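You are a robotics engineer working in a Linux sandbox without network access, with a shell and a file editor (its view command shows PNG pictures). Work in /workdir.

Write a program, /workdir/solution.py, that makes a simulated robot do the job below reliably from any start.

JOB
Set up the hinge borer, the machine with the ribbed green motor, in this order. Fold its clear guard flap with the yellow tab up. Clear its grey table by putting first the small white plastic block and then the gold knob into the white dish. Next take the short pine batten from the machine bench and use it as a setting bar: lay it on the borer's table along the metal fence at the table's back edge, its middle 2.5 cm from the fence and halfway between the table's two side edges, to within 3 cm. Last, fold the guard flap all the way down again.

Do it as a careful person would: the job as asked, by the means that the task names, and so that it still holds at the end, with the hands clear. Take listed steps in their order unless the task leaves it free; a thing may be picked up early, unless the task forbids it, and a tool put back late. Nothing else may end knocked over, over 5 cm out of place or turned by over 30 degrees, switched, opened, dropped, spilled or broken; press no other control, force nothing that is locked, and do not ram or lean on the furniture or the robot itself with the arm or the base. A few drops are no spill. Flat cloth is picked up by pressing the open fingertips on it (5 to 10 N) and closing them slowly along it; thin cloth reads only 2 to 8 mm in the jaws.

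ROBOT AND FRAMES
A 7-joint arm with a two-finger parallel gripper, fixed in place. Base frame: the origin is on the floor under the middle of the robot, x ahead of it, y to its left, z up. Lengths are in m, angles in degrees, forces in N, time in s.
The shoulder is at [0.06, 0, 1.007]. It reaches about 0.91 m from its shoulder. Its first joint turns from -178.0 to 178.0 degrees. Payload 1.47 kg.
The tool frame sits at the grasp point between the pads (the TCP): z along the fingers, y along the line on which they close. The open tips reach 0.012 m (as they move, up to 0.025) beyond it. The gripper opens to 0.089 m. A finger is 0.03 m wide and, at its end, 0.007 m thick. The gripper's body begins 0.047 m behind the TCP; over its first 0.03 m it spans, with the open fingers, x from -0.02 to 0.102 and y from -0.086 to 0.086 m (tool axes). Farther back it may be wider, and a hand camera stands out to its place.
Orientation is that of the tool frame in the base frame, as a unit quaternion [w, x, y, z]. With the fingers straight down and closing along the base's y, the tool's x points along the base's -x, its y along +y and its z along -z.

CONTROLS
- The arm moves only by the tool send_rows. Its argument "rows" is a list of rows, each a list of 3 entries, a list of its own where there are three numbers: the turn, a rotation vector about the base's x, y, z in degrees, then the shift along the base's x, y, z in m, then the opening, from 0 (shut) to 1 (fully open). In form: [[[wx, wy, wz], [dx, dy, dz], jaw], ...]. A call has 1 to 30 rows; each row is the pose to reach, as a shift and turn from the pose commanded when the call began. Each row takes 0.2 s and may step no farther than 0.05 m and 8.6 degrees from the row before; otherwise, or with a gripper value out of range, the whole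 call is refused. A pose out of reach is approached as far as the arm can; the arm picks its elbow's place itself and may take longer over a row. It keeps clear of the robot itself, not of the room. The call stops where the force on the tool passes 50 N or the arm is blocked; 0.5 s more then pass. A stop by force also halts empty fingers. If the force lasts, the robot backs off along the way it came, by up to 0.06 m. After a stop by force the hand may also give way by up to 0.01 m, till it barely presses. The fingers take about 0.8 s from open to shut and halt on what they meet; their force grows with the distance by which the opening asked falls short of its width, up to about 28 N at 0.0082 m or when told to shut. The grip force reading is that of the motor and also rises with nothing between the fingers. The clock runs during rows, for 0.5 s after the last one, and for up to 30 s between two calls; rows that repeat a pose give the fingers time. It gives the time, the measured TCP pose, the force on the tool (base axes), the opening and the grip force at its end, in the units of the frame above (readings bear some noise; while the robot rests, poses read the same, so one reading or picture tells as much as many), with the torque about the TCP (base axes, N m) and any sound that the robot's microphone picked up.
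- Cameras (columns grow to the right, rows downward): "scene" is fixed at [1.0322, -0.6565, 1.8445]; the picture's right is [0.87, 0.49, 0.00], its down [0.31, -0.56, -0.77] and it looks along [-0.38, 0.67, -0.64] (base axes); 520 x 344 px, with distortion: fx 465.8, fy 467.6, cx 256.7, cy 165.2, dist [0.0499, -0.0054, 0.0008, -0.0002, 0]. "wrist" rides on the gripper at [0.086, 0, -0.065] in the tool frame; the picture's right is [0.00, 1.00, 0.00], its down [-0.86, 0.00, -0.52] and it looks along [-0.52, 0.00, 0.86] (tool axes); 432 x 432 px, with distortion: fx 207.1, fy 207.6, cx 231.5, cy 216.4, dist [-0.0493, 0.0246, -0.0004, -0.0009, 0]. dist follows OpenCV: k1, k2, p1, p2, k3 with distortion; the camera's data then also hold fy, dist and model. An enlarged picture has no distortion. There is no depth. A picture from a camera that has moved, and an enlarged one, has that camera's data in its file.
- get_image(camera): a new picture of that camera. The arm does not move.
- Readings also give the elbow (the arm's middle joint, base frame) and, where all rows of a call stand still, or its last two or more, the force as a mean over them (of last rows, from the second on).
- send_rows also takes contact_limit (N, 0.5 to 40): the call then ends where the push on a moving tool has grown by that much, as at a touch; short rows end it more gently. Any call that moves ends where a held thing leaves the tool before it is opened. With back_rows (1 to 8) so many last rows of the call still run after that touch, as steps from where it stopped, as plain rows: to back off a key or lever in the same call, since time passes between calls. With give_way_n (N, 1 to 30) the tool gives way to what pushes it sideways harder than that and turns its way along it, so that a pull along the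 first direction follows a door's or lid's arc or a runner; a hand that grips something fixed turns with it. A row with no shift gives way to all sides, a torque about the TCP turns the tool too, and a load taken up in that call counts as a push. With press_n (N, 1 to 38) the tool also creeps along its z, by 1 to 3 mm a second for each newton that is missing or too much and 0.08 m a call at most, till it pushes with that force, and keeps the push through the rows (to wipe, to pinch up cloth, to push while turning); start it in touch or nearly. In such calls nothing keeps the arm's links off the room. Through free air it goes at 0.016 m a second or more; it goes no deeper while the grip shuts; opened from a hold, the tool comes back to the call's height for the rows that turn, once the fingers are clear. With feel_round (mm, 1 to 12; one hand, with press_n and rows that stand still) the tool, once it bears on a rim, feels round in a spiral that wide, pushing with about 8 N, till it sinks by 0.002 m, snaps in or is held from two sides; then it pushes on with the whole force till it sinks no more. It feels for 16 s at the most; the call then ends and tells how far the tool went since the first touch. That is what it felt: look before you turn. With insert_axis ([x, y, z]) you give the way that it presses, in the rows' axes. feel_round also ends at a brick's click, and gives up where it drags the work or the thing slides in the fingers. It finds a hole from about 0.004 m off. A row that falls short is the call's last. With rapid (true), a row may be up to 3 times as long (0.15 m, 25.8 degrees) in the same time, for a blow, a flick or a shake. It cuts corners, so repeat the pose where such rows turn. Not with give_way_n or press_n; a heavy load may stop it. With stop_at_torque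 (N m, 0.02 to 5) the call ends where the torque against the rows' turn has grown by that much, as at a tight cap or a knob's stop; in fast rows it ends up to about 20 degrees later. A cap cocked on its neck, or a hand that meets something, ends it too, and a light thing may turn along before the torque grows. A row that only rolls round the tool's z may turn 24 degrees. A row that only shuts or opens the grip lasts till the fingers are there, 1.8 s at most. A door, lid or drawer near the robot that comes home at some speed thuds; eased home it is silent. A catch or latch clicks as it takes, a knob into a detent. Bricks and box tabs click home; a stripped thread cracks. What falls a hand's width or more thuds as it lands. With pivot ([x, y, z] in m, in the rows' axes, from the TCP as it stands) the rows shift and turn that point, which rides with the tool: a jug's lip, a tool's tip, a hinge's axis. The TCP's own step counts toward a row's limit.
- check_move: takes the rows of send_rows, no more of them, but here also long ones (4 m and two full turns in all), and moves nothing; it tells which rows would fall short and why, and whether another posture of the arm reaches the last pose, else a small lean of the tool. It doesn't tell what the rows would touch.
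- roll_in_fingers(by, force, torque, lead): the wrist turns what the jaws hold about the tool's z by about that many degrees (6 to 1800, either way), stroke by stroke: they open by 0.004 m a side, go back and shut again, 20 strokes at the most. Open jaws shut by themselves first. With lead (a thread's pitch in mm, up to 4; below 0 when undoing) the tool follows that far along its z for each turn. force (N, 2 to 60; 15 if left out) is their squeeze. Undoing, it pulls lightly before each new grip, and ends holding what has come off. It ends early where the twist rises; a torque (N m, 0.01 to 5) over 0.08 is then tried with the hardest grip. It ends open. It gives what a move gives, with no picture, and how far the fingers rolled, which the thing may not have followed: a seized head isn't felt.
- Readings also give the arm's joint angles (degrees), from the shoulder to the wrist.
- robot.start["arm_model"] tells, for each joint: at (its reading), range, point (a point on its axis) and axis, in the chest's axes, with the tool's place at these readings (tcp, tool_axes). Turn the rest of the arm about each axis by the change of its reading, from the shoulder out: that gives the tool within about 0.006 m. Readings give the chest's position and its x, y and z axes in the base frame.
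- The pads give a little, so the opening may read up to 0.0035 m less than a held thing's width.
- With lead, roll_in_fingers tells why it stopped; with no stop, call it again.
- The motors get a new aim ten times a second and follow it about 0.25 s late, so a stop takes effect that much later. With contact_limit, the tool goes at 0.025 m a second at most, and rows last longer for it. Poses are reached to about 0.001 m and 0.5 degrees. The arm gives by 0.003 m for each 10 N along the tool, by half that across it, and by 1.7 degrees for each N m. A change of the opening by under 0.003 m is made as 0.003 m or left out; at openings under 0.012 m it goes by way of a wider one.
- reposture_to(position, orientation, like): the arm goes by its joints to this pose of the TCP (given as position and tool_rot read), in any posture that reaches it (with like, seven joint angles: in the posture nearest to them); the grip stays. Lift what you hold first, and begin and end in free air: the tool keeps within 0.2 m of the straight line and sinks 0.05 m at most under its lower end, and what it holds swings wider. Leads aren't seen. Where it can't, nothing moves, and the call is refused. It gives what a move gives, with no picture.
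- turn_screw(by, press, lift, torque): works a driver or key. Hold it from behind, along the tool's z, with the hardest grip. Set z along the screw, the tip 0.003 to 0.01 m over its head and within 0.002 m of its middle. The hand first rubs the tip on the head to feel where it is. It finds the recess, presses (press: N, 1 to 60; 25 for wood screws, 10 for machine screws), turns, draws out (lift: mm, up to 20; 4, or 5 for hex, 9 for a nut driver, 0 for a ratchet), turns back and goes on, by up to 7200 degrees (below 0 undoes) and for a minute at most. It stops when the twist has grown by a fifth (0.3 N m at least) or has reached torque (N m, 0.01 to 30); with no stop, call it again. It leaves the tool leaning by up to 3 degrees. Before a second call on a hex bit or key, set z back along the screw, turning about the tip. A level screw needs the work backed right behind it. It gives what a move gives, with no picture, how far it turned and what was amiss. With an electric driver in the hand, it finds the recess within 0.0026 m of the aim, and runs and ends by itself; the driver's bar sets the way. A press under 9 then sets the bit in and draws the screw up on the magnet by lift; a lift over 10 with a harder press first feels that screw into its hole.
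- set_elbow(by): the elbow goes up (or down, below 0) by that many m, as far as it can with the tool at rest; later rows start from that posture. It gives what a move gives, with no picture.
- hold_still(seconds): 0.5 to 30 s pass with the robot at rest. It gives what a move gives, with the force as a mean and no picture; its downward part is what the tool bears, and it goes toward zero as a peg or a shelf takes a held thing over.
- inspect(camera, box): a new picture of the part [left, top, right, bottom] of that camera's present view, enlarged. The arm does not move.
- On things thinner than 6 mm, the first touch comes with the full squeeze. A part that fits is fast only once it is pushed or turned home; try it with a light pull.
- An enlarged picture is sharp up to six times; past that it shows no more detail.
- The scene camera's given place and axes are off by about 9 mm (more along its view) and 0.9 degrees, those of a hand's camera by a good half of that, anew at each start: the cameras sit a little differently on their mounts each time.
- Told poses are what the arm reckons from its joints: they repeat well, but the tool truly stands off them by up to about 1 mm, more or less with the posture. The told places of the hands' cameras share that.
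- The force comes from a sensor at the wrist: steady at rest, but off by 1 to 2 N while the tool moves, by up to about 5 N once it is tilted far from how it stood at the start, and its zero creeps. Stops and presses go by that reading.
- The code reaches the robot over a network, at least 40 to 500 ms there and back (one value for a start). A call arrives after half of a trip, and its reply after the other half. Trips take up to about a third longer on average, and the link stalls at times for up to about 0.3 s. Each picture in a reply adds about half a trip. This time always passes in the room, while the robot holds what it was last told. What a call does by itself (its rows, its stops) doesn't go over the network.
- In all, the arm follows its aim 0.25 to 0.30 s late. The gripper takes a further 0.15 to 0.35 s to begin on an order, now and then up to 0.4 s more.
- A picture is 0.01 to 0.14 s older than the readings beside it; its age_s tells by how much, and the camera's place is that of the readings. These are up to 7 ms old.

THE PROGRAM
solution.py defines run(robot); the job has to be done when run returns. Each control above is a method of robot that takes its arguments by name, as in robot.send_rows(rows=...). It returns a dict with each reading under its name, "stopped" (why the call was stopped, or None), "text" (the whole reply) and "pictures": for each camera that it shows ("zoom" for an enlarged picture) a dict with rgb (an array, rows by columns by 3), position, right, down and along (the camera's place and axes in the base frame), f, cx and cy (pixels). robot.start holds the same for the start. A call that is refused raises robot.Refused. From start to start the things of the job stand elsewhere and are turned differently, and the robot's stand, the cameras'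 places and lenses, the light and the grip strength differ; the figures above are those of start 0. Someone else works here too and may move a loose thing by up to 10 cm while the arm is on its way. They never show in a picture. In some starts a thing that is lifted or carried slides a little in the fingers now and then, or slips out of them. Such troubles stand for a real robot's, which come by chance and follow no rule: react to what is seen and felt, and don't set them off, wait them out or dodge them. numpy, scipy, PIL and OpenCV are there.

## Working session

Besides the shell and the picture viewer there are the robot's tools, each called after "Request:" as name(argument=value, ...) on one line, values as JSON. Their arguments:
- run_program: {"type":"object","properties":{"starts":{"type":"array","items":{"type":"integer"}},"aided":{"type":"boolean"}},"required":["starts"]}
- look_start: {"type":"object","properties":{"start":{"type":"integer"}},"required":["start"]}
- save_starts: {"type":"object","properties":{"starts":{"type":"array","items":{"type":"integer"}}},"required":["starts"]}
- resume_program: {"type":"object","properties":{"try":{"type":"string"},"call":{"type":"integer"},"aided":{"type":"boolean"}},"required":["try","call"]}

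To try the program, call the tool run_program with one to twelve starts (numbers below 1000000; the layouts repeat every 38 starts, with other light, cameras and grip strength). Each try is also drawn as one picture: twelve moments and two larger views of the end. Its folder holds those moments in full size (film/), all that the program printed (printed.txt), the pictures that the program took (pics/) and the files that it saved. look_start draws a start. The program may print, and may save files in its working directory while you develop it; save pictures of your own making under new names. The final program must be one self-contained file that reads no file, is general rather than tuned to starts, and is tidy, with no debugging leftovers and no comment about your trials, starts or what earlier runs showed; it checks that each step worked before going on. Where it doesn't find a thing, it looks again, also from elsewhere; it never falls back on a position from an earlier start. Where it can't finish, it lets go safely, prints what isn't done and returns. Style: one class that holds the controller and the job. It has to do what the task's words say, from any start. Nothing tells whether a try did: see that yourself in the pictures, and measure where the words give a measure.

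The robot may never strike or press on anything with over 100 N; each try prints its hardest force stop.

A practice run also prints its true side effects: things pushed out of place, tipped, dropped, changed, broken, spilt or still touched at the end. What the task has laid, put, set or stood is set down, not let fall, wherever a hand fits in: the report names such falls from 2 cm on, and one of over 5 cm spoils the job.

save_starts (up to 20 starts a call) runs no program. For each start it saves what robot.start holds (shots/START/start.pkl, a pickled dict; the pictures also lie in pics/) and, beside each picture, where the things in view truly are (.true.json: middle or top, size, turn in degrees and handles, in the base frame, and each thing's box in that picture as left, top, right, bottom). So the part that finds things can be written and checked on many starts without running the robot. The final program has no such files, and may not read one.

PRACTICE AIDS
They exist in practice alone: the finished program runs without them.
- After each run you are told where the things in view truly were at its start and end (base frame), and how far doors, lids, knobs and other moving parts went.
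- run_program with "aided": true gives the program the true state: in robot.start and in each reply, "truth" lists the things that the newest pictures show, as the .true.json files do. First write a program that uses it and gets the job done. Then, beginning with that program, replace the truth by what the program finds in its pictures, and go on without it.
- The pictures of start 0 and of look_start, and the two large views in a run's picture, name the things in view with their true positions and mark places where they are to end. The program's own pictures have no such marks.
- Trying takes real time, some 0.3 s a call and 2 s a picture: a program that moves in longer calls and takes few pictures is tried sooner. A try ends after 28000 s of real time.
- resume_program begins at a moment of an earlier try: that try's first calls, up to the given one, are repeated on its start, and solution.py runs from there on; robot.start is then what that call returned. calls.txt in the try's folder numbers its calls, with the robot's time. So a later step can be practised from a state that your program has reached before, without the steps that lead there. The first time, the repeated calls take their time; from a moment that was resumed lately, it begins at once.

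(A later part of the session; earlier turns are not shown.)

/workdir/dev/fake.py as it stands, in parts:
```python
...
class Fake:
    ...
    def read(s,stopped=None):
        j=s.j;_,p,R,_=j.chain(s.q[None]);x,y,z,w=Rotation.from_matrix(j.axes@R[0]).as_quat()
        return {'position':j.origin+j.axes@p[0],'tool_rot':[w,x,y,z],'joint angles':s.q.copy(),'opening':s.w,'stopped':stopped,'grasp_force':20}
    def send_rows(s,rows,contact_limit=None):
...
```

```bash
cd /workdir && sed -n 1076,1156p solution.py && sed -n 1207,1352p solution.py && sed -n 1468,1568p solution.py; cat dev/mk.sh; cat dev/dbg.py
```

```text
            self.last_seen[name] = np.array(middle)
            self.note(name, self.recognise(name, views, radius))

    def note(self, name, pose):
        """Record where a thing is; what lies in the dish goes along with it."""
        if pose is None:
            return
        shift = pose[0] - self.things.get(name, pose)[0]
        if np.linalg.norm(shift) > 0.01:
            self.misses[name] = 0
            for content in self.contents() if name == "dish" else ():
                self.note(content, moved(self.things[content], shift))
        self.things[name], self.last_seen[name] = pose, pose[0]

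    def contents(self):
        """The small things that lie in the dish."""
        return [name for name in SMALL if {name, "dish"} <= set(self.things) and self.in_dish(name)
                and not (self.held and self.held[0] == name)]

    def confirm(self, name, view):
        """Correct a thing's pose a little from a view; False if it ought to show there but does not.

        A slanting view tells little along its line of sight, and a part of the batten little along its length.
        A thing that was found unmoved after one miss is trusted to be there at the next.
        """
        centre, axes = self.things[name]
        share = shown_share(name, view, centre, axes)
        if share < (0.3 if name == "batten" else 0.5):
            return True
        pose = self.recognise(name, [view], 0.12)
        if pose is None or np.linalg.norm(pose[0] - centre) > 0.012:
            self.misses[name] += 1
            return self.misses[name] > 1
        blind = axes[:, 0] * (share < 0.9) if name == "batten" else unit(centre - view.eye) * (1, 1, 0)
        self.note(name, moved(pose, -blind * (blind @ (pose[0] - centre))))
        return True

    def marks_on(self, name):
        """Points all over a thing, a little raised, that a good view has in sight."""
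        centre, axes = self.things[name]
        return centre + OUTLINES[name][::3, 0] @ axes.T + 0.012 * UP

    def find_nearby(self, name):
        """Look for a thing near where it was last seen: from here, then from above and from the sides."""
        views, before, radius = [], None, 0.13 if name in self.things else 0.3
        for slope, side in ((None, 0), (15, 0), (40, 0), (25, 50), (25, -50)):
            marks = self.marks_on(name) if name in self.things else None
            if slope and not self.go_to_view(self.last_seen[name], 0.28, slope, side, marks=marks):
                continue
            view = self.snap()
            ray = self.last_seen[name] - view.eye
            steep = np.linalg.norm(ray) < min(0.4, -ray[2] / 0.6)
            if not slope and not (steep and in_sight(view, *project(view, self.last_seen[name]))):
                continue
            views.append(view)
            pose = self.recognise(name, [view], radius)
            share = shown_share(name, view, *pose) if pose else 0.0
            if (share > 0.85 and steep) or (share > 0.6 and before and np.linalg.norm(pose[0] - before[0]) < 0.005):
                break
            if share > 0.6:
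                self.last_seen[name], before = pose[0], pose
        else:
            pose = self.recognise(name, views, radius)
        self.note(name, pose)
        return pose is not None

    def find(self, name):
        """Find a thing, near where it was last seen or else anywhere on the bench.

        The white block may not show in the white dish: once let go there, it is there unless it shows beside it.
        """
        for shift in (0, 25, None):
            if self.find_nearby(name) or (name == "block" and name in self.contents()):
                return
            if shift is not None:
                self.things.pop(name, None)
                self.note(name, self.recognise(name, list(self.look_round(shift)), 0.9))
        raise RuntimeError(f"the {name} is not found")

    # ---------------------------------------------------------------- the guard

    # ---------------------------------------------------------------- taking things

    def floor_under(self, name):
        return self.things[name][0][2] - depth_of(name, self.things[name][1])

    def ways_out(self, pose, width, **options):
        """The roomiest way in two legs from a pose into free air: (room, far pose, near pose)."""
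        back = -pose[1][:, 2]
        level = unit(back * (1, 1, 0)) if back[2] < 0.95 else -AHEAD
        firsts = [0.035 * back, 0.035 * UP] + [0.04 * level + 0.003 * UP] * int(back[2] < 0.8)
        rooms = [self.path_room([pose, moved(pose, leg)], width, **options) for leg in firsts]
        near = moved(pose, firsts[int(np.argmax(np.minimum(rooms, 0.015)))])
        best = (-1.0, None)
        for leg in (0.04 * UP, 0.05 * back, -0.06 * AHEAD + 0.02 * UP, 0.06 * level + 0.02 * UP,
                    -0.07 * AHEAD, 0.06 * LEFT + 0.02 * UP, -0.06 * LEFT + 0.02 * UP, -0.12 * AHEAD + 0.02 * UP):
            far = moved(near, leg)
            room = min(self.path_room([near, far], width, **options), 0.015,
                       self.path_room([far], width) - 0.008)
            if room > best[0] + 0.001:
                best = (room, far)
        return min(max(rooms), best[0]), best[1], near

    def grip_pose(self, point, floor, width, heading, pitch, roll, setback=0.0):
        """The pose that has a point between the pads, with their lowest corner just over the floor.

        With a setback of 0 the point lies in the pads' middle, with 1 at their far edge.
        """
        axes, tilt = aim(heading, pitch, roll), np.radians(pitch)
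        rise = point[2] - floor - 0.0025
        behind = rise * np.tan(tilt)
        before = min(rise / max(np.tan(tilt), 1e-6), 0.03 / np.cos(tilt) - behind)
        corner = point - rise * UP - (before - behind + setback * (before + behind)) / 2 * turn("z", heading)[:, 0]
        return corner + 0.015 * aim(heading, pitch)[:, 0] - tip_reach(width) * axes[:, 2], axes

    def small_grips(self, name):
        """Grips on the block or the knob: (cost, pose, width held, width to come in with)."""
        (centre, axes), floor = self.things[name], self.floor_under(name)
        point = np.array([*centre[:2], floor + 0.008])
        if name == "knob":
            lines = [(heading, 0.026, 0.0) for heading in range(-180, 180, 15)]
        else:
            lines = [(heading_of(axes[:, k:]) + side + skew, width, 1.0 * (k != 1) + abs(skew) / 12)
                     for k, width in enumerate(SIZES[name]) if abs(axes[2, k]) < 0.5
                     for side, skew in product((90, -90), (0, -12, 12))]
        return [(cost + pitch / 70 + setback * 1.5 + (0.024 - play) * (100 if name == "knob" else 50),
                 self.grip_pose(point, floor, width, heading, pitch, roll, setback), width, width + play)
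                for (heading, width, cost), (pitch, roll), setback, play in product(
                    lines, [(0, 0), *product((12, 24, 35, 44), (0, 180)), (55, 0), (61, 0), (66, 0)],
                    (0.0, 0.3, 0.55), (0.024, 0.018, 0.014))]

    def open_grips(self, name, grips, need=0.004):
        """The grips that have room, each with the cost of being tight added."""
        places, axes = stack(grip[1] for grip in grips)
        widths = np.array([grip[2:4] for grip in grips])
        room = np.zeros(len(grips))
        for held, wide in np.unique(widths, axis=0):
            same = (widths == (held, wide)).all(1)
            room[same] = np.minimum(
                self.hand_room(places[same], axes[same], wide, close=(*TOPS, name)),
                self.hand_room(places[same], axes[same], held, close=TOPS, without=(name,)))
        return [(grip[0] + tightness(gap), *grip[1:]) for grip, gap in zip(grips, room) if gap > need]

    def ease_at(self, name, centre):
        """The cost of the easiest grip if the thing stood at another place; None if none has room there."""
        kept = self.things[name]
        self.things[name] = (centre, kept[1])
        grips = self.batten_grips() if name == "batten" else self.small_grips(name)
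        ease = min((grip[0] for grip in self.open_grips(name, grips[::2 if name == "batten" else 3])), default=None)
        self.things[name] = kept
        return ease

    def plan_small_pick(self, name, need):
        def make(pose, held, wide):
            room, far, near = self.ways_out(pose, wide, close=(*TOPS, name))
            return (tightness(room), [far, near, pose], (held, wide)) if room > need else None

        return self.choose((cost, lambda grip=grip: make(*grip))
                           for cost, *grip in self.open_grips(name, self.small_grips(name), need))

    def correction(self, name, planned):
        """Look at a thing again; give how far and how many degrees it is off where it was planned for."""
        if not self.confirm(name, self.snap()):
            return np.full(3, np.inf), 0.0
        centre, axes = self.things[name]
        if name == "knob":
            return centre - planned[0], 0.0
        swing = Rotation.from_matrix(axes @ planned[1].T).as_rotvec(degrees=True)
        return centre - planned[0], wrap(swing[2], 180) if np.linalg.norm(swing[:2]) < 1 else 90.0

    def come_near(self, name, planned, near, step=0.012):
        """Go on to a pose close to a thing, looking before and after; give its shift and twist, or None if large."""
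        shift, twist = self.correction(name, planned)
        if np.linalg.norm(shift) < 0.012 and abs(twist) < 12:
            self.glide([near], step)
            shift, twist = self.correction(name, planned)
            if np.linalg.norm(shift) < 0.008 and abs(twist) < 8:
                return shift, twist
        return None

    def take(self, name, path, posture, held, wide):
        """Come in by a path (far, near, grip, ...), looking on the way, and grip; tell if it holds.

        The small things are widest at their foot, so the pads go right down to the top that they stand on.
        """
        planned, (far, near, grip) = self.things[name], path[:3]
        self.set_jaws(wide)
        if not self.go_to_start(path, posture):
            return False
        off = self.come_near(name, planned, near)
        if off:
            swing = turn("z", off[1])
            grip = (planned[0] + off[0] + swing @ (grip[0] - planned[0]), swing @ grip[1])
            if self.path_room([grip], wide, close=(*TOPS, name)) > 0.001:
                way_in = [moved(grip, near[0] - path[2][0]), moved(grip, -0.002 * UP * (name in SMALL))]
                self.glide(way_in, 0.005, contact_limit=5)
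                if np.linalg.norm(self.pose[0] - grip[0]) < 0.004:
                    if held - 0.012 < self.set_jaws(0.0) < held + 0.013:
                        (centre, axes), (place, tool) = self.things[name], self.pose
                        self.held, self.setbacks = (name, (centre - place) @ tool * (1, 0, 1), tool.T @ axes), 0
                        return True
                    self.set_jaws(wide)
                self.glide([near], 0.008)
        self.glide([far], 0.012)
        self.setbacks += 1
        return False

    def let_go(self):
        """Note where the load comes to rest once it is out of the jaws; give its name."""
        (name, centre, axes), (place, tool) = self.held, self.pose
        self.held = None
        self.note(name, self.resting(name, place + tool @ centre, tool @ axes))
        return name

    def carry(self, path, step=0.02):
        """Take the load along a path; tell whether it got there."""
        return self.glide(path, step) and bool(self.held)

    def set_down(self, depth, force):
        """Lower the load until it rests, and open the jaws a little."""
        self.glide([moved(self.pose, -depth * UP)], 0.0025, contact_limit=force)
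        if self.held:
            self.let_go()
            self.set_jaws(self.reading["opening"] + RELEASE)

    # ---------------------------------------------------------------- pushing things


    # ---------------------------------------------------------------- the block and the knob

    def in_dish(self, name):
        return (np.linalg.norm((self.things[name][0] - self.things["dish"][0])[:2]) < 0.042
                and self.things[name][0][2] < BENCH_Z + 0.04)

    def dish_turns(self):
        """Orientations in which the hand might come to the dish; the first keep the load as level as it lay."""
        (name, _, axes), (place, tool) = self.held, self.pose
        tool = uprighting(tool @ axes @ self.things[name][1][2]) @ tool
        before, after = heading_to(self.shoulder, place), heading_to(self.shoulder, self.things["dish"][0])
        pitch = np.degrees(np.arccos(np.clip(-tool[2, 2], -1, 1)))
        level = unit(np.cross(-UP, tool[:, 2]))
        turns = []
        uprights = {0, 15 * (pitch // 30), 15 * (pitch // 15)}
        for swing, upright, lean in product(range(-180, 180, 20), uprights, (0, 15, 30)):
            final = (turn("z", after) @ turn("y", -lean) @ turn("z", swing - before)
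                     @ Rotation.from_rotvec(-upright * level, degrees=True).as_matrix() @ tool)
            turns.append((abs(swing) / 100 + (upright + lean > 0) * 0.7 + (upright + lean) / 40, final))
        return sorted(turns, key=lambda option: option[0])

    def dish_path(self, final):
        """The way down to where the load hangs just over a free part of the dish's floor: (cost, path, None)."""
        (name, centre, axes), width = self.held, self.reading["opening"]
        shapes = [(centre, axes, np.array(SIZES[name]) / 2), *hand_boxes(width)[len(HAND_PARTS):]]
        lowest = min((corners(shape) @ final[2]).min() for shape in shapes)
        rest = (self.things["dish"][0] - final @ centre) * (1, 1, 0) + (DISH_FLOOR - lowest) * UP
        if name == "block":
            spots = [side * 0.012 * unit(np.cross((final @ axes)[:, 1], UP)) for side in (1, -1)]
        else:
            spots = [radius * turn("z", angle)[:, 0] for radius in (0.017, 0.021) for angle in range(0, 360, 20)]
        offsets = np.array([spot + height * UP for spot, height in product(spots, (0.006, 0.010, 0.014, 0.018))])
        near = {"load": self.held, "close": (*TOPS, "dish")}
        room = self.hand_room(rest + offsets, np.tile(final, (len(offsets), 1, 1)), width + RELEASE, **near)
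        costs = offsets[:, 2] * 150 + [tightness(2 * gap) if gap > LEAST_GAP else np.inf for gap in room]
        pose = (rest + offsets[np.argmin(costs)], final)
        path = [moved(pose, (0.043 - offsets[np.argmin(costs), 2]) * UP), pose]
        is_free = costs.min() < np.inf and self.path_room(path, width, **near) > LEAST_GAP
        return (costs.min(), path, None) if is_free else None

    def carry_to_dish(self):
        """Bring the load over the dish, low and straight if the arm allows; give the pose to let it down to."""
        width, here, turns = self.reading["opening"], self.pose, self.dish_turns()
        need = min(0.012, self.path_room([here], width, load=self.held) - 0.001)
        best = (np.inf,)
        for cost, final in turns:
            made = cost + 1.0 < best[0] and self.dish_path(final)
            if made and cost + made[0] < best[0]:
                over, pose = made[1]
                height = max(here[0][2], pose[0][2] + TABLE_Z - DISH_FLOOR + 0.025)
                lane = (np.array([min(here[0][0], -0.11), here[0][1], height]), here[1])
                routes = [[*start, (np.array([x, pose[0][1] + aside, height]), final), over]
                          for x, aside in ((pose[0][0], 0.07), (pose[0][0], 0.0), (-0.15, 0.0))
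                          for start in ([], [lane])]
                for route in [[over]] * int(np.linalg.norm(here[0] - over[0]) < 0.12) + routes:
                    if self.path_room([here, *route], width, load=self.held) > need and self.can_glide([*route, pose]):
                        best = (cost + made[0], route, pose)
                        break
        if best[0] < np.inf:
            return best[2] if self.carry(best[1]) else None
        plan = self.choose((cost, lambda final=final: self.dish_path(final)) for cost, final in turns)
        return plan[0][1] if plan and self.go_to_start(*plan[:2]) and self.held else None

    def put_down_in_dish(self):
        """Carry the load to the dish, make sure that the dish and its contents are still there, and set it down."""
        for _ in range(6):
            planned = self.things["dish"]
            pose = self.carry_to_dish()
            if not self.held:
                return
            view = self.snap()
            missed = [name for name in ("dish", *self.contents()) if not pose or not self.confirm(name, view)]
            for name in missed:
                self.find(name)
            shift = self.things["dish"][0] - planned[0]
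            if not missed and self.carry([moved(pose, shift + 0.014 * UP)], 0.01):
                self.set_down(0.035, 3)
                self.glide([moved(self.pose, 0.02 * UP), moved(self.pose, 0.07 * UP)], 0.012)
            if not self.held:
                return
        raise RuntimeError("the dish cannot be reached")

    def put_in_dish(self, name):
        for _ in range(12):
            if self.in_dish(name):
                break
            plan = self.plan_small_pick(name, 0.004)
            if not plan and not self.sweep_out(name) and not self.drag(name):
                plan = self.plan_small_pick(name, 0.001)
            if plan and self.take(name, plan[0], plan[1], *plan[2]):
                far, near, grip = plan[0]
                low = moved(near, (grip[0] - near[0]) * UP + 0.036 * UP)
                roomy = self.path_room([near, low], self.reading["opening"], load=self.held, close=TOPS) > 0.016
                if self.carry([moved(self.pose, 0.003 * UP), near, low if roomy else far], 0.008) or self.held:
                    self.put_down_in_dish()
            self.find(name)
        if not self.in_dish(name):
            raise RuntimeError(f"the {name} is not in the dish")

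    # ---------------------------------------------------------------- the batten
# usage: mk.sh [final]
cd /workdir
body() { cat src/a_head.py; echo; echo; cat src/b_see.py; echo; echo; cat src/c_motion.py; echo; cat src/d_view.py; echo; cat src/e_job.py; }
if [ "$1" = final ]; then (body; cat src/f_tail.py) > solution.py; else (body; cat dev/dbg.py dev/log.py $1) > solution.py; fi
python3 -m py_compile solution.py && wc -l solution.py


# ---- development wrapper (not part of the solution) ----
import pickle, time
np.set_printoptions(precision=4, suppress=True, linewidth=200)
class Spy:
    def __init__(s, robot, verbose=True):
        s.r = robot; s.start = robot.start; s.Refused = robot.Refused; s.job = None; s.n = 0; s.truth = {}; s.pics = []; s.verbose = verbose
        s.eat(robot.start); s.f = open('moves.txt', 'w')
    def out(s, *a): print(*a, file=s.f, flush=True)
    def eat(s, r):
        for t in r.get('truth') or []: s.truth[t['name']] = t
    def __getattr__(s, name):
        f = getattr(s.r, name)
        def g(**kw):
            s.n += 1
            try: r = f(**kw)
            except s.Refused as e:
                s.out(s.n, name, 'REFUSED', e, np.round(kw.get('like', 0))); s.job.ev = (s.job.ev or []) + ['R']; raise
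            s.eat(r); j = s.job
            if name in ('get_image', 'inspect'):
                P = dict(r['pictures']['zoom' if name == 'inspect' else kw['camera']], cam=kw['camera'], n=s.n, truth=r.get('truth'), reading={k: v for k, v in j.reading.items() if k not in ('pictures', 'text', 'truth')}, guard=j.guard, held=j.held, o=j.origin, Rm=j.axes, mount=j.mount.copy(), things=dict(j.things), alltruth=dict(s.truth), width=j.width)
                s.pics.append(P)
            elif 'position' in r and s.verbose:
                old = j.reading; j.reading = r; p, R = j.pose; j.reading = old
                extra = {k: v for k, v in kw.items() if k not in ('rows', 'position', 'orientation', 'like')}
                dq = np.abs(np.array(kw['like']) - r['joint angles']).max().round(1) if 'like' in kw else ''
                snd = [l for l in r['text'].split('\n') if l.split(':')[0] not in ('time','position','tool_rot','contact_force','moment','opening','grasp_force','joint angles','elbow','chest position','chest axes','joints allow a turn about the tool\'s z of','stopped')]
                s.out(s.n, name[:4], f"t{r['time']:.0f}", p, 'z', R[:, 2].round(2), 'F', (np.array(r['contact_force']) @ j.axes).round(1), 'op', r['opening'], r['grasp_force'], 'q', np.round(r['joint angles']).astype(int).tolist(), dq, extra or '', (r['stopped'] or '')[:60], [l for l in snd if not l.startswith(('stopped','mean force'))] or '')
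            return r
        return g
    def true_frame(s):
        tb = s.truth['hinge borer table']
        return np.array([*tb['top'][:2], 0.]), turn('z', tb['yaw'] + 90)
    def true_things(s):
        j = s.job; out = {}
        for n, k in (('corner block', 'block'), ('door knob', 'knob'), ('trinket dish', 'dish'), ('pine batten', 'batten')):
            if n in s.truth:
                t = s.truth[n]; out[k] = ((np.array(t['centre']) - j.origin) @ j.axes, j.axes.T @ turn('z', t['yaw']))
        return out
    def save(s): pickle.dump(s.pics, open('log.pkl', 'wb'))
def aided(robot):
    s = Spy(robot); j = BorerSetup(s); s.job = j
    j.origin, j.axes = s.true_frame(); j.things = s.true_things()
    return s, j

def to(j, path):
    pl = j.plan_posture(path)
    if pl is None: print('NO PLAN', path[0][0]); return False
    ok = j.travel(pl[0])
    if not ok: print('NO TRAVEL')
    return ok
def touch(j, d, L, tag):
    p, R = j.pose; j.glide([(p + L * np.array(d, float), R)], 0.0012, contact_limit=2.5); pp = j.pose[0]
    print('==TOUCH', tag, pp, bool(j.reading['stopped']), 'model', {k: round(float(v), 4) for k, v in j.gaps(hand_boxes(j.reading['opening']), pp[None], j.pose[1][None]).items() if v < .012})
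    j.glide([(p, R)], 0.005)
```

```bash
cd /workdir && cat > solution.py <<'E'
import numpy as np
def show(tag, r):
    print(tag, {k: r[k] for k in ('time','position','tool_rot','contact_force','moment','opening','grasp_force') if k in r}, r.get('stopped'))
    print('   ', [l for l in r['text'].split('\n') if 'sound' in l.lower() or 'thud' in l.lower() or 'click' in l.lower()])
    for t in r.get('truth') or []:
        if t['name'] in ('corner block','trinket dish'): print('    ', t['name'], {k: v for k, v in t.items() if k not in ('name','box')})
def run(robot):
    show('start', robot.start)
    show('pic', robot.get_image(camera='scene') | {})
    robot.get_image(camera='wrist')
    robot.inspect(camera='scene', box=[290, 80, 380, 140])
E
python3 -c "import ast;ast.parse(open('/workdir/solution.py').read())"
```

```text
(no output)
```

Request:
resume_program(try="runs/029_start176", call=48, aided=true)

```text
start 176: the program ran to its end; ended at 111 s after 3 calls; force stops 0; side effects: corner block is still touched; picture: runs/030_start176/film.png
truly, at the start (base frame, m): hinge borer guard middle [0.527, 0.0, 1.071], turned to -0.0 degrees (shut 0.0, open 100.0); corner block middle [0.515, -0.016, 0.95], turned -83.0 degrees; trinket dish middle [0.341, -0.387, 0.892], turned -178.0 degrees; door knob middle [0.579, 0.101, 0.952], turned 154.0 degrees; pine batten middle [0.638, -0.377, 0.894], turned -180.0 degrees; hinge borer table top [0.518, 0.0, 0.94], turned -90.0 degrees; hinge borer spindle middle [0.595, 0.0, 1.058], turned to 0.0 degrees (shut 0.0, open 360.0); hinge borer head middle [0.676, 0.0, 1.193], slid to -0.0 (shut 0.0, open 0.075); hinge borer switch middle [0.647, -0.205, 1.004], turned to -0.0 degrees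 (shut 0.0, open 50.0)
truly, at the end (base frame, m): hinge borer guard middle [0.497, 0.0, 1.113], turned to 99.8 degrees (shut 0.0, open 100.0); corner block middle [0.33, -0.384, 0.898], turned 157.0 degrees; trinket dish middle [0.341, -0.387, 0.892], turned -178.0 degrees; door knob middle [0.579, 0.101, 0.952], turned 154.0 degrees; pine batten middle [0.638, -0.377, 0.894], turned -180.0 degrees; hinge borer table top [0.518, 0.0, 0.94], turned -90.0 degrees; edge tape drawer middle [0.447, -0.492, 0.75], slid to 0.0 (shut 0.0, open 0.338)
truly, parts that move: hinge borer guard turns from 0 (shut) to 100 (open) degrees: -0 at the start, -0 to 99.9 on the way, 99.8 at the end; hinge borer spindle turns from 0 (shut) to 360 (open) degrees: 0 at the start, 0 to 0 on the way, 0 at the end; hinge borer head slides from 0 (shut) to 75 (open) mm: -0 at the start, -0 to -0 on the way, -0 at the end; hinge borer switch turns from 0 (shut) to 50 (open) degrees: -0 at the start, -0 to -0 on the way, -0 at the end; pillar drill spindle turns from 0 (shut) to 360 (open) degrees: 0 at the start, 0 to 0 on the way, 0 at the end; edge tape drawer slides from 0 (shut) to 338 (open) mm: 0 at the start, 0 to 0 on the way, 0 at the end; spare bits drawer slides from 0 (shut) to 338 (open) mm: 0 at the start, 0 to 0 on the way, 0 at the end
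start {'time': 110.7, 'position': [0.3251, -0.3811, 0.9157], 'tool_rot': [0.365, 0.222, 0.9, -0.09], 'contact_force': [-0.1, -0.4, 0.8], 'moment': [0.07, 0.04, 0.05], 'opening': 0.0431, 'grasp_force': 20.8} stopped in row 11: the force on the tool changed by as much as was asked; the commanded pose now lies on the row's line, as far along as the tool got
    []
     corner block {'centre': [0.33, -0.384, 0.898], 'size': [0.02, 0.042, 0.02], 'yaw': 157.0, 'tilt': 0, 'foot_top_z': [0.888, 0.908]}
     trinket dish {'centre': [0.341, -0.387, 0.892], 'size': [0.11, 0.11, 0.024], 'yaw': -178.0, 'tilt': 0, 'foot_top_z': [0.88, 0.904]}
pic {} None
    []
     corner block {'centre': [0.33, -0.384, 0.898], 'size': [0.02, 0.042, 0.02], 'yaw': 157.0, 'tilt': 0, 'foot_top_z': [0.888, 0.908]}
     trinket dish {'centre': [0.341, -0.387, 0.892], 'size': [0.11, 0.11, 0.024], 'yaw': -178.0, 'tilt': 0, 'foot_top_z': [0.88, 0.904]}
```

Request:
resume_program(try="runs/029_start176", call=49, aided=true)

```text
start 176: the program ran to its end; ended at 113 s after 3 calls; force stops 0; side effects: trinket dish is still touched; picture: runs/031_start176/film.png
truly, at the start (base frame, m): hinge borer guard middle [0.527, 0.0, 1.071], turned to -0.0 degrees (shut 0.0, open 100.0); corner block middle [0.515, -0.016, 0.95], turned -83.0 degrees; trinket dish middle [0.341, -0.387, 0.892], turned -178.0 degrees; door knob middle [0.579, 0.101, 0.952], turned 154.0 degrees; pine batten middle [0.638, -0.377, 0.894], turned -180.0 degrees; hinge borer table top [0.518, 0.0, 0.94], turned -90.0 degrees; hinge borer spindle middle [0.595, 0.0, 1.058], turned to 0.0 degrees (shut 0.0, open 360.0); hinge borer head middle [0.676, 0.0, 1.193], slid to -0.0 (shut 0.0, open 0.075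); hinge borer switch middle [0.647, -0.205, 1.004], turned to -0.0 degrees (shut 0.0, open 50.0)
truly, at the end (base frame, m): hinge borer guard middle [0.497, 0.0, 1.113], turned to 99.8 degrees (shut 0.0, open 100.0); corner block middle [0.327, -0.386, 0.898], turned 158.0 degrees; trinket dish middle [0.339, -0.389, 0.892], turned -177.0 degrees; door knob middle [0.579, 0.101, 0.952], turned 154.0 degrees; pine batten middle [0.638, -0.377, 0.894], turned -180.0 degrees; hinge borer table top [0.518, 0.0, 0.94], turned -90.0 degrees; edge tape drawer middle [0.447, -0.492, 0.75], slid to 0.0 (shut 0.0, open 0.338)
truly, parts that move: hinge borer guard turns from 0 (shut) to 100 (open) degrees: -0 at the start, -0 to 99.8 on the way, 99.8 at the end; hinge borer spindle turns from 0 (shut) to 360 (open) degrees: 0 at the start, 0 to 0 on the way, 0 at the end; hinge borer head slides from 0 (shut) to 75 (open) mm: -0 at the start, -0 to -0 on the way, -0 at the end; hinge borer switch turns from 0 (shut) to 50 (open) degrees: -0 at the start, -0 to -0 on the way, -0 at the end; edge tape drawer slides from 0 (shut) to 338 (open) mm: 0 at the start, 0 to 0 on the way, 0 at the end
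start {'time': 112.3, 'position': [0.3251, -0.3811, 0.9154], 'tool_rot': [0.365, 0.222, 0.9, -0.09], 'contact_force': [0.2, -0.1, -1.0], 'moment': [0.04, 0.05, 0.02], 'opening': 0.0543, 'grasp_force': 0.1} None
    []
     corner block {'centre': [0.327, -0.386, 0.898], 'size': [0.02, 0.042, 0.02], 'yaw': 158.0, 'tilt': 1, 'foot_top_z': [0.888, 0.908]}
     trinket dish {'centre': [0.339, -0.389, 0.892], 'size': [0.11, 0.11, 0.024], 'yaw': -177.0, 'tilt': 1, 'foot_top_z': [0.88, 0.905]}
pic {} None
    []
     corner block {'centre': [0.327, -0.386, 0.898], 'size': [0.02, 0.042, 0.02], 'yaw': 158.0, 'tilt': 1, 'foot_top_z': [0.888, 0.908]}
     trinket dish {'centre': [0.339, -0.389, 0.892], 'size': [0.11, 0.11, 0.024], 'yaw': -177.0, 'tilt': 1, 'foot_top_z': [0.88, 0.905]}
```

Request:
resume_program(try="runs/029_start176", call=50, aided=true)

```text
start 176: the program ran to its end; ended at 115 s after 3 calls; force stops 0; side effects: trinket dish was pushed out of place; trinket dish is still touched; picture: runs/032_start176/film.png
truly, at the start (base frame, m): hinge borer guard middle [0.527, 0.0, 1.071], turned to -0.0 degrees (shut 0.0, open 100.0); corner block middle [0.515, -0.016, 0.95], turned -83.0 degrees; trinket dish middle [0.341, -0.387, 0.892], turned -178.0 degrees; door knob middle [0.579, 0.101, 0.952], turned 154.0 degrees; pine batten middle [0.638, -0.377, 0.894], turned -180.0 degrees; hinge borer table top [0.518, 0.0, 0.94], turned -90.0 degrees; hinge borer spindle middle [0.595, 0.0, 1.058], turned to 0.0 degrees (shut 0.0, open 360.0); hinge borer head middle [0.676, 0.0, 1.193], slid to -0.0 (shut 0.0, open 0.075); hinge borer switch middle [0.647, -0.205, 1.004], turned to -0.0 degrees (shut 0.0, open 50.0)
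truly, at the end (base frame, m): hinge borer guard middle [0.497, 0.0, 1.113], turned to 99.8 degrees (shut 0.0, open 100.0); corner block middle [0.328, -0.386, 0.968], turned 158.0 degrees; trinket dish middle [0.339, -0.388, 0.961], turned -177.0 degrees; door knob middle [0.579, 0.101, 0.952], turned 154.0 degrees; pine batten middle [0.638, -0.377, 0.894], turned -180.0 degrees; hinge borer table top [0.518, 0.0, 0.94], turned -90.0 degrees; edge tape drawer middle [0.447, -0.492, 0.75], slid to 0.0 (shut 0.0, open 0.338); hinge borer switch middle [0.647, -0.205, 1.004], turned to -0.0 degrees (shut 0.0, open 50.0); pillar drill spindle middle [0.57, -0.63, 1.217], turned to 0.0 degrees (shut 0.0, open 360.0)
truly, parts that move: hinge borer guard turns from 0 (shut) to 100 (open) degrees: -0 at the start, -0 to 99.8 on the way, 99.8 at the end; hinge borer spindle turns from 0 (shut) to 360 (open) degrees: 0 at the start, 0 to 0 on the way, 0 at the end; hinge borer head slides from 0 (shut) to 75 (open) mm: -0 at the start, -0 to -0 on the way, -0 at the end; hinge borer switch turns from 0 (shut) to 50 (open) degrees: -0 at the start, -0 to -0 on the way, -0 at the end; edge tape drawer slides from 0 (shut) to 338 (open) mm: 0 at the start, 0 to 0 on the way, 0 at the end; pillar drill spindle turns from 0 (shut) to 360 (open) degrees: 0 at the start, 0 to 0 on the way, 0 at the end
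start {'time': 114.3, 'position': [0.3251, -0.3809, 0.9857], 'tool_rot': [0.365, 0.222, 0.9, -0.09], 'contact_force': [0.2, -0.3, -1.2], 'moment': [0.06, 0.03, 0.02], 'opening': 0.0543, 'grasp_force': 0.1} None
    []
     corner block {'centre': [0.328, -0.386, 0.968], 'size': [0.02, 0.042, 0.02], 'yaw': 158.0, 'tilt': 6, 'foot_top_z': [0.957, 0.979]}
     trinket dish {'centre': [0.339, -0.388, 0.961], 'size': [0.11, 0.11, 0.024], 'yaw': -177.0, 'tilt': 6, 'foot_top_z': [0.941, 0.981]}
pic {} None
    []
     corner block {'centre': [0.328, -0.386, 0.968], 'size': [0.02, 0.042, 0.02], 'yaw': 158.0, 'tilt': 6, 'foot_top_z': [0.957, 0.98]}
     trinket dish {'centre': [0.339, -0.388, 0.961], 'size': [0.11, 0.11, 0.024], 'yaw': -177.0, 'tilt': 6, 'foot_top_z': [0.941, 0.981]}
```

```bash
cd /workdir && grep -n -i "dish" src/a_head.py src/b_see.py src/c_motion.py | cut -c1-190; sed -n '/def obstacles/,/def arm_room/p' src/c_motion.py; grep -n "set_down\|RELEASE" src/*.py; sed -n '/def move_batten_to_table/,/def push_batten/p' src/e_job.py; cat dev/log.py
cat > solution.py <<'E'
import numpy as np
def show(tag, r):
    print(tag, {k: r[k] for k in ('time','position','contact_force','opening','grasp_force') if k in r}, (r.get('stopped') or '')[:20], [l for l in r['text'].split('\n') if l.startswith('mean')])
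def truth(robot):
    for t in robot.get_image(camera='wrist').get('truth') or []:
        if t['name'] in ('corner block','trinket dish'): print('    ', t['name'], t['centre'], t['tilt'])
def run(robot):
    z=[0,0,0]
    show('start', robot.start)
    for _ in range(2): show('hold', robot.hold_still(seconds=0.5))
    show('down', robot.send_rows(rows=[[z,[0,0,-0.0025*k],0] for k in range(1,15)], contact_limit=3))
    j=0.055/0.089
    show('open', robot.send_rows(rows=[[z,z,j]]*3)); truth(robot)
    show('up', robot.send_rows(rows=[[z,[0,0,0.004*k],j] for k in range(1,4)])); truth(robot)
    for _ in range(2): show('hold', robot.hold_still(seconds=0.5))
    show('down', robot.send_rows(rows=[[z,[0,0,-0.003*k],j] for k in range(1,4)], contact_limit=3))
    j=0.047/0.089
    show('narrow', robot.send_rows(rows=[[z,z,j]]*3)); truth(robot)
    show('up', robot.send_rows(rows=[[z,[0,0,0.004*k],j] for k in range(1,4)])); truth(robot)
    for _ in range(2): show('hold', robot.hold_still(seconds=0.5))
E
```

```text
src/a_head.py:52:         "dish": (0.110, 0.110, 0.024), "batten": (0.290, 0.034, 0.028)}
src/a_head.py:58:DISH_FLOOR = BENCH_Z + 0.008
src/b_see.py:198:HAUNTS = {"dish": ((0.0, -0.25, BENCH_Z), 0.65), "batten": ((0.0, -0.25, BENCH_Z), 0.65),
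src/b_see.py:217:    "dish": edges_of(lathe(((0.032, -0.012), (0.056, 0.0105)), 32), 0.03),
src/b_see.py:228:         "dish": ("white", (0.3, -1, 0), 0.06, 0.002), "batten": ("pine", None, 0.06, 0.0012),
src/b_see.py:231:FITS = {"block": (0.2, 0.42), "knob": (0.16, 0.37), "dish": (0.25, 0.35), "batten": (0.17, 0.26)}
src/b_see.py:236:         "dish": [(np.eye(3), [0], 1.0)],
src/c_motion.py:114:            if name == "dish":
src/c_motion.py:117:                    boxes[f"dish {k}"] = (centre + spoke @ (0.044, 0, 0.002), spoke @ turn("y", -40),
    def obstacles(self, without=()):
        """Everything known to stand about, as named boxes."""
        boxes = {name: box(bounds + self.margin * np.array((-1, 1, -1, 1, 0, 0))) for name, bounds in FIXTURES.items()}
        swing = turn("y", self.guard)
        for name, bounds in GUARD_PARTS.items():
            centre, _, half = box(bounds)
            boxes[name] = (HINGE + swing @ (centre - HINGE), swing, half + self.margin)
        for name, (centre, axes) in self.things.items():
            if name == "dish":
                for k in range(12):
                    spoke = turn("z", 30 * k)
                    boxes[f"dish {k}"] = (centre + spoke @ (0.044, 0, 0.002), spoke @ turn("y", -40),
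                                          (0.016, 0.014, 0.002))
            else:
                boxes[name] = (centre, axes, np.array(SIZES[name]) * ((0.43, 0.43, 0.5) if name == "knob" else 0.5))
        return {name: shape for name, shape in boxes.items() if name.rstrip("0123456789 ") not in without}

    def hand_room(self, places, axes, width, load=None, close=(), without=()):
        """The least gap (0.03 at most) that the hand and its load keep, pose by pose.

        The hand is meant to come near the obstacles in `close`: gaps to them count tenfold.
        """
        parts = hand_boxes(width)
        if load:
            parts.append((load[1], load[2], np.array(SIZES[load[0]]) / 2))
            without = (*without, load[0])
        named = self.obstacles(without)
        world, (centres, turns, halves) = stack(named.values()), stack(parts)
        weights = np.array([10.0 if name.rstrip("0123456789 ") in close else 1.0 for name in named])
        world[2][weights > 1, :2] += 0.003
        centres = places[:, None] + np.einsum("nij,pj->npi", axes, centres)
        pose, part, other = np.nonzero(point_gaps(centres, world) < np.linalg.norm(halves, axis=1)[:, None] + 0.03)
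        room = np.full(len(places), 0.03)
        if len(pose):
            gaps = box_gaps((centres[pose, part], axes[pose] @ turns[part], halves[part]),
                            tuple(item[other] for item in world))
            np.minimum.at(room, pose, gaps * weights[other])
        return room

    def path_room(self, path, width, **options):
        return self.hand_room(*sample_path(path, 0.008, 4.0), width, **options).min()

    def arm_room(self, postures):
src/a_head.py:62:RELEASE = 0.012
src/e_job.py:190:    def set_down(self, depth, force):
src/e_job.py:195:            self.set_jaws(self.reading["opening"] + RELEASE)
src/e_job.py:348:        room = self.hand_room(rest + offsets, np.tile(final, (len(offsets), 1, 1)), width + RELEASE, **near)
src/e_job.py:391:                self.set_down(0.035, 3)
src/e_job.py:476:            self.set_down(0.12, 7)
src/e_job.py:533:            self.set_down(0.35, 5)
    def move_batten_to_table(self, plan):
        if not self.take("batten", plan[0], plan[1], *plan[2]):
            return
        planned, *route, _ = plan[0][2:]
        place, tool = self.pose
        route = [moved(pose, (place - planned[0]) * (1, 1, 0)) for pose in route[:3]] + route[3:]
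        if self.carry(route[:3], 0.01) and self.carry(route[3:], 0.02) or self.held:
            self.set_down(0.12, 7)
        _, far, near = self.ways_out(self.pose, self.reading["opening"], close=TOPS, without=("batten",))
        self.glide([near, far], 0.012)

    def push_batten(self):


FULL = dict(block='corner block', knob='door knob', dish='trinket dish', batten='pine batten')
def desc(pose):
    p,R=pose;z=R[:,2];pit=np.degrees(np.arccos(np.clip(-z[2],-1,1)));h=np.degrees(np.arctan2(z[1],z[0])) if pit>1 else heading_of(R)
    roll=heading_of(aim(h,pit).T@R);return f'h{h:.0f}/p{pit:.0f}/r{roll:.0f}'
class Logged(BorerSetup):
    ev = None
    def say(self, *a, key=None):
        self.robot.out('##', *a)
        if key: self.ev = (self.ev or []) + [f'{self.robot.n}:{key}']
    def err(self, name, pose):
        t = self.robot.truth.get(FULL[name])
        if pose is None: return 'NONE'
        s = f'{(pose[0]*1e3).round()} h{heading_of(pose[1]):.0f} up{pose[1][2].round(1)}'
        if t:
            e = (pose[0] - (np.array(t['centre']) - self.origin) @ self.axes) * 1e3
            s += f" err{e.round(1)} {wrap(heading_of(self.axes @ pose[1]) - t['yaw'], 180):.0f} tilt{t['tilt']:.0f}"
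            if np.linalg.norm(e) > 6: self.say(key=f'ERR-{name}{np.linalg.norm(e):.0f}')
        return s
    def recognise(self, name, views, radius):
        p = super().recognise(name, views, radius)
        self.say('recognise', name, len(views), radius, self.err(name, p), p and 'fit %.2f shown %.2f' % (outline_fit(name, views, p[0][None], p[1][None])[0], shown_share(name, views[-1], *p)), key=None if p else 'none-' + name)
        return p
    def measure_borer(self, views):
        q = super().measure_borer(views); s = ''
        if 'hinge borer table' in self.robot.truth:
            o, R = self.robot.true_frame(); s = (((self.origin - o) @ R)[:2] * 1e3).round(1), round(wrap(heading_of(self.axes) - heading_of(R)), 2)
        self.say('measure', len(views), round(q, 2), s, np.degrees(self.mount[:3]), self.mount[3:] * 1e3); self.q = q; return q
    def guard_angle(self, e):
        a = super().guard_angle(e); t = self.robot.truth.get('hinge borer guard', {}).get('now')
        self.say('guard', e, a, t, key=f'guard{a if a is None else round(a)}'); return a
    def take(self, name, path, *a):
        self.say('TAKE', name, desc(path[2]), a[1:]); r = super().take(name, path, *a); self.say('TOOK', r, key=f'take-{name}-{desc(path[2])}-{r}'); return r
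    def take_in(self, r):
        h = self.held; super().take_in(r)
        if h and not self.held: self.say('LOST', key='LOST')
    def travel(self, g):
        r = super().travel(g)
        if not r: self.say('NOROUTE', key='NOROUTE')
        return r
    def go_to_view(self, *a, **k):
        r = super().go_to_view(*a, **k); self.say('VIEW', r, desc(self.pose), key=None if r else 'NOVIEW'); return r
def _wrap(n):
    def g(self, *a, **k):
        self.say(n, [x for x in a if isinstance(x, str)], key=n if n in ('sweep_out', 'drag', 'push_batten') else None); return getattr(BorerSetup, n)(self, *a, **k)
    setattr(Logged, n, g)
for _n in ('sweep_out', 'drag', 'push_batten', 'find', 'put_down_in_dish', 'check_dish', 'withdraw', 'lay_batten', 'fold_guard'): _wrap(_n)
def run(robot):
    s = Spy(robot); j = Logged(s); s.job = j
    try: j.run()
    finally:
        s.save(); print(f"q{getattr(j, 'q', 0):.2f} t{j.reading['time']:.0f} n{s.n}", *(j.ev or []))
```

Request:
resume_program(try="runs/029_start176", call=47, aided=true)

```text
start 176: the program ran to its end; ended at 124 s after 16 calls; force stops 0; side effects: none; picture: runs/033_start176/film.png
truly, at the start (base frame, m): hinge borer guard middle [0.527, 0.0, 1.071], turned to -0.0 degrees (shut 0.0, open 100.0); corner block middle [0.515, -0.016, 0.95], turned -83.0 degrees; trinket dish middle [0.341, -0.387, 0.892], turned -178.0 degrees; door knob middle [0.579, 0.101, 0.952], turned 154.0 degrees; pine batten middle [0.638, -0.377, 0.894], turned -180.0 degrees; hinge borer table top [0.518, 0.0, 0.94], turned -90.0 degrees; hinge borer spindle middle [0.595, 0.0, 1.058], turned to 0.0 degrees (shut 0.0, open 360.0); hinge borer head middle [0.676, 0.0, 1.193], slid to -0.0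 (shut 0.0, open 0.075); hinge borer switch middle [0.647, -0.205, 1.004], turned to -0.0 degrees (shut 0.0, open 50.0)
truly, at the end (base frame, m): hinge borer guard middle [0.497, 0.0, 1.113], turned to 99.8 degrees (shut 0.0, open 100.0); corner block middle [0.349, -0.393, 0.892], turned -31.0 degrees; trinket dish middle [0.338, -0.385, 0.892], turned -178.0 degrees; door knob middle [0.579, 0.101, 0.952], turned 154.0 degrees; pine batten middle [0.638, -0.377, 0.894], turned -180.0 degrees; hinge borer table top [0.518, 0.0, 0.94], turned -90.0 degrees; edge tape drawer middle [0.447, -0.492, 0.75], slid to 0.0 (shut 0.0, open 0.338); hinge borer switch middle [0.647, -0.205, 1.004], turned to -0.0 degrees (shut 0.0, open 50.0)
truly, parts that move: hinge borer guard turns from 0 (shut) to 100 (open) degrees: -0 at the start, -0 to 99.9 on the way, 99.8 at the end; hinge borer spindle turns from 0 (shut) to 360 (open) degrees: 0 at the start, 0 to 0 on the way, 0 at the end; hinge borer head slides from 0 (shut) to 75 (open) mm: -0 at the start, -0 to -0 on the way, -0 at the end; hinge borer switch turns from 0 (shut) to 50 (open) degrees: -0 at the start, -0 to -0 on the way, -0 at the end; pillar drill spindle turns from 0 (shut) to 360 (open) degrees: 0 at the start, 0 to 0 on the way, 0 at the end; edge tape drawer slides from 0 (shut) to 338 (open) mm: 0 at the start, 0 to 0 on the way, 0 at the end; spare bits drawer slides from 0 (shut) to 338 (open) mm: 0 at the start, 0 to 0 on the way, 0 at the end
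start {'time': 108.0, 'position': [0.3247, -0.3808, 0.9359], 'contact_force': [0.5, -0.2, -0.1], 'opening': 0.0431, 'grasp_force': 20.9}  []
hold {'time': 109.0, 'position': [0.3247, -0.3808, 0.9361], 'contact_force': [0.1, -0.2, 0.0], 'opening': 0.0431, 'grasp_force': 20.9}  ['mean force: [0.16, -0.08, 0.06]']
hold {'time': 110.1, 'position': [0.3247, -0.3808, 0.9361], 'contact_force': [0.1, 0.0, 0.0], 'opening': 0.0431, 'grasp_force': 21.0}  ['mean force: [0.17, -0.08, 0.06]']
down {'time': 112.7, 'position': [0.3255, -0.3811, 0.9159], 'contact_force': [0.3, 0.0, 0.8], 'opening': 0.0431, 'grasp_force': 20.9} stopped in row 10: t []
open {'time': 114.3, 'position': [0.3256, -0.3811, 0.9155], 'contact_force': [0.0, 0.1, -1.1], 'opening': 0.0543, 'grasp_force': 0.0}  ['mean force: [0.17, -0.01, -0.59]']
     corner block [0.328, -0.386, 0.898] 1
     trinket dish [0.339, -0.388, 0.892] 1
up {'time': 115.5, 'position': [0.3257, -0.3814, 0.9282], 'contact_force': [0.6, 0.2, 0.1], 'opening': 0.0553, 'grasp_force': 0.0}  []
     corner block [0.349, -0.393, 0.892] 135
     trinket dish [0.338, -0.385, 0.892] 0
hold {'time': 116.6, 'position': [0.3255, -0.381, 0.9278], 'contact_force': [0.3, 0.0, 0.0], 'opening': 0.0553, 'grasp_force': 0.1}  ['mean force: [0.2, -0.07, -0.04]']
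hold {'time': 117.7, 'position': [0.3254, -0.381, 0.9278], 'contact_force': [0.1, -0.2, 0.1], 'opening': 0.0553, 'grasp_force': 0.0}  ['mean force: [0.22, -0.09, -0.03]']
down {'time': 118.9, 'position': [0.3253, -0.3813, 0.9197], 'contact_force': [0.4, 0.4, 2.0], 'opening': 0.0553, 'grasp_force': 0.2}  []
narrow {'time': 120.5, 'position': [0.3256, -0.3813, 0.9186], 'contact_force': [0.3, -0.2, 0.0], 'opening': 0.0467, 'grasp_force': 0.0}  ['mean force: [0.34, 0.12, 0.71]']
     corner block [0.349, -0.393, 0.892] 135
     trinket dish [0.338, -0.385, 0.892] 0
up {'time': 121.7, 'position': [0.3253, -0.3812, 0.9308], 'contact_force': [0.2, 0.0, -0.3], 'opening': 0.0471, 'grasp_force': 0.1}  []
     corner block [0.349, -0.393, 0.892] 135
     trinket dish [0.338, -0.385, 0.892] 0
hold {'time': 122.8, 'position': [0.3253, -0.381, 0.9306], 'contact_force': [0.3, 0.0, -0.2], 'opening': 0.0471, 'grasp_force': 0.0}  ['mean force: [0.27, 0.03, -0.15]']
hold {'time': 123.9, 'position': [0.3253, -0.381, 0.9306], 'contact_force': [0.2, 0.1, -0.2], 'opening': 0.0471, 'grasp_force': 0.1}  ['mean force: [0.26, 0.03, -0.13]']
```

```bash
cd /workdir && cat > solution.py <<'E'
import numpy as np
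def show(tag, r):
    print(tag, r['position'], r['opening'], r['grasp_force'], (r.get('stopped') or '')[:20], [l for l in r['text'].split('\n') if l.startswith('mean')], end=' ')
def truth(robot):
    print([(t['centre'], t['tilt']) for t in robot.get_image(camera='wrist').get('truth') or [] if t['name'] in ('corner block','trinket dish')])
def run(robot):
    z=[0,0,0]
    show('start', robot.start); print()
    show('rise', robot.send_rows(rows=[[z,[0,0,0.004],0]])); truth(robot)
    for w in (0.049,0.0525,0.056,0.0595,0.063,0.0665):
        show(f'open {w}', robot.send_rows(rows=[[z,z,w/0.089]]*3)); truth(robot)
E
```

```text
(no output)
```

Request:
resume_program(try="runs/029_start176", call=48, aided=true)

```text
start 176: the program ran to its end; ended at 120 s after 14 calls; force stops 0; side effects: trinket dish is still touched; picture: runs/034_start176/film.png
truly, at the start (base frame, m): hinge borer guard middle [0.527, 0.0, 1.071], turned to -0.0 degrees (shut 0.0, open 100.0); corner block middle [0.515, -0.016, 0.95], turned -83.0 degrees; trinket dish middle [0.341, -0.387, 0.892], turned -178.0 degrees; door knob middle [0.579, 0.101, 0.952], turned 154.0 degrees; pine batten middle [0.638, -0.377, 0.894], turned -180.0 degrees; hinge borer table top [0.518, 0.0, 0.94], turned -90.0 degrees; hinge borer spindle middle [0.595, 0.0, 1.058], turned to 0.0 degrees (shut 0.0, open 360.0); hinge borer head middle [0.676, 0.0, 1.193], slid to -0.0 (shut 0.0, open 0.075); hinge borer switch middle [0.647, -0.205, 1.004], turned to -0.0 degrees (shut 0.0, open 50.0)
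truly, at the end (base frame, m): hinge borer guard middle [0.497, 0.0, 1.113], turned to 99.8 degrees (shut 0.0, open 100.0); corner block middle [0.328, -0.386, 0.898], turned 155.0 degrees; trinket dish middle [0.339, -0.388, 0.892], turned -177.0 degrees; door knob middle [0.579, 0.101, 0.952], turned 154.0 degrees; pine batten middle [0.638, -0.377, 0.894], turned -180.0 degrees; hinge borer table top [0.518, 0.0, 0.94], turned -90.0 degrees; edge tape drawer middle [0.447, -0.492, 0.75], slid to 0.0 (shut 0.0, open 0.338); hinge borer switch middle [0.647, -0.205, 1.004], turned to -0.0 degrees (shut 0.0, open 50.0)
truly, parts that move: hinge borer guard turns from 0 (shut) to 100 (open) degrees: -0 at the start, -0 to 99.8 on the way, 99.8 at the end; hinge borer spindle turns from 0 (shut) to 360 (open) degrees: 0 at the start, 0 to 0 on the way, 0 at the end; hinge borer head slides from 0 (shut) to 75 (open) mm: -0 at the start, -0 to -0 on the way, -0 at the end; hinge borer switch turns from 0 (shut) to 50 (open) degrees: -0 at the start, -0 to -0 on the way, -0 at the end; edge tape drawer slides from 0 (shut) to 338 (open) mm: 0 at the start, 0 to 0 on the way, 0 at the end
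start [0.3251, -0.3811, 0.9157] 0.0431 20.8 stopped in row 11: t [] 
rise [0.3249, -0.3811, 0.9194] 0.0431 20.8  [] [([0.33, -0.384, 0.902], 0), ([0.341, -0.387, 0.892], 0)]
open 0.049 [0.325, -0.3812, 0.9195] 0.0492 0.0  ['mean force: [0.14, -0.05, -0.03]'] [([0.33, -0.384, 0.898], 0), ([0.341, -0.387, 0.892], 0)]
open 0.0525 [0.325, -0.3812, 0.9195] 0.0521 0.1  ['mean force: [0.25, 0.07, 0.03]'] [([0.33, -0.384, 0.898], 0), ([0.341, -0.387, 0.892], 0)]
open 0.056 [0.3251, -0.3811, 0.9195] 0.056 0.1  ['mean force: [0.44, 0.21, 0.14]'] [([0.329, -0.385, 0.898], 0), ([0.34, -0.388, 0.892], 0)]
open 0.0595 [0.3252, -0.3811, 0.9197] 0.0597 0.1  ['mean force: [0.52, 0.1, 0.39]'] [([0.329, -0.386, 0.898], 0), ([0.34, -0.389, 0.892], 0)]
open 0.063 [0.3254, -0.3812, 0.9201] 0.0619 0.0  ['mean force: [0.8, -0.29, 0.92]'] [([0.328, -0.386, 0.898], 0), ([0.339, -0.389, 0.892], 0)]
open 0.0665 [0.3255, -0.3812, 0.9204] 0.0655 0.0  ['mean force: [1.03, -0.49, 1.2]'] [([0.328, -0.386, 0.898], 0), ([0.339, -0.388, 0.892], 0)]
```

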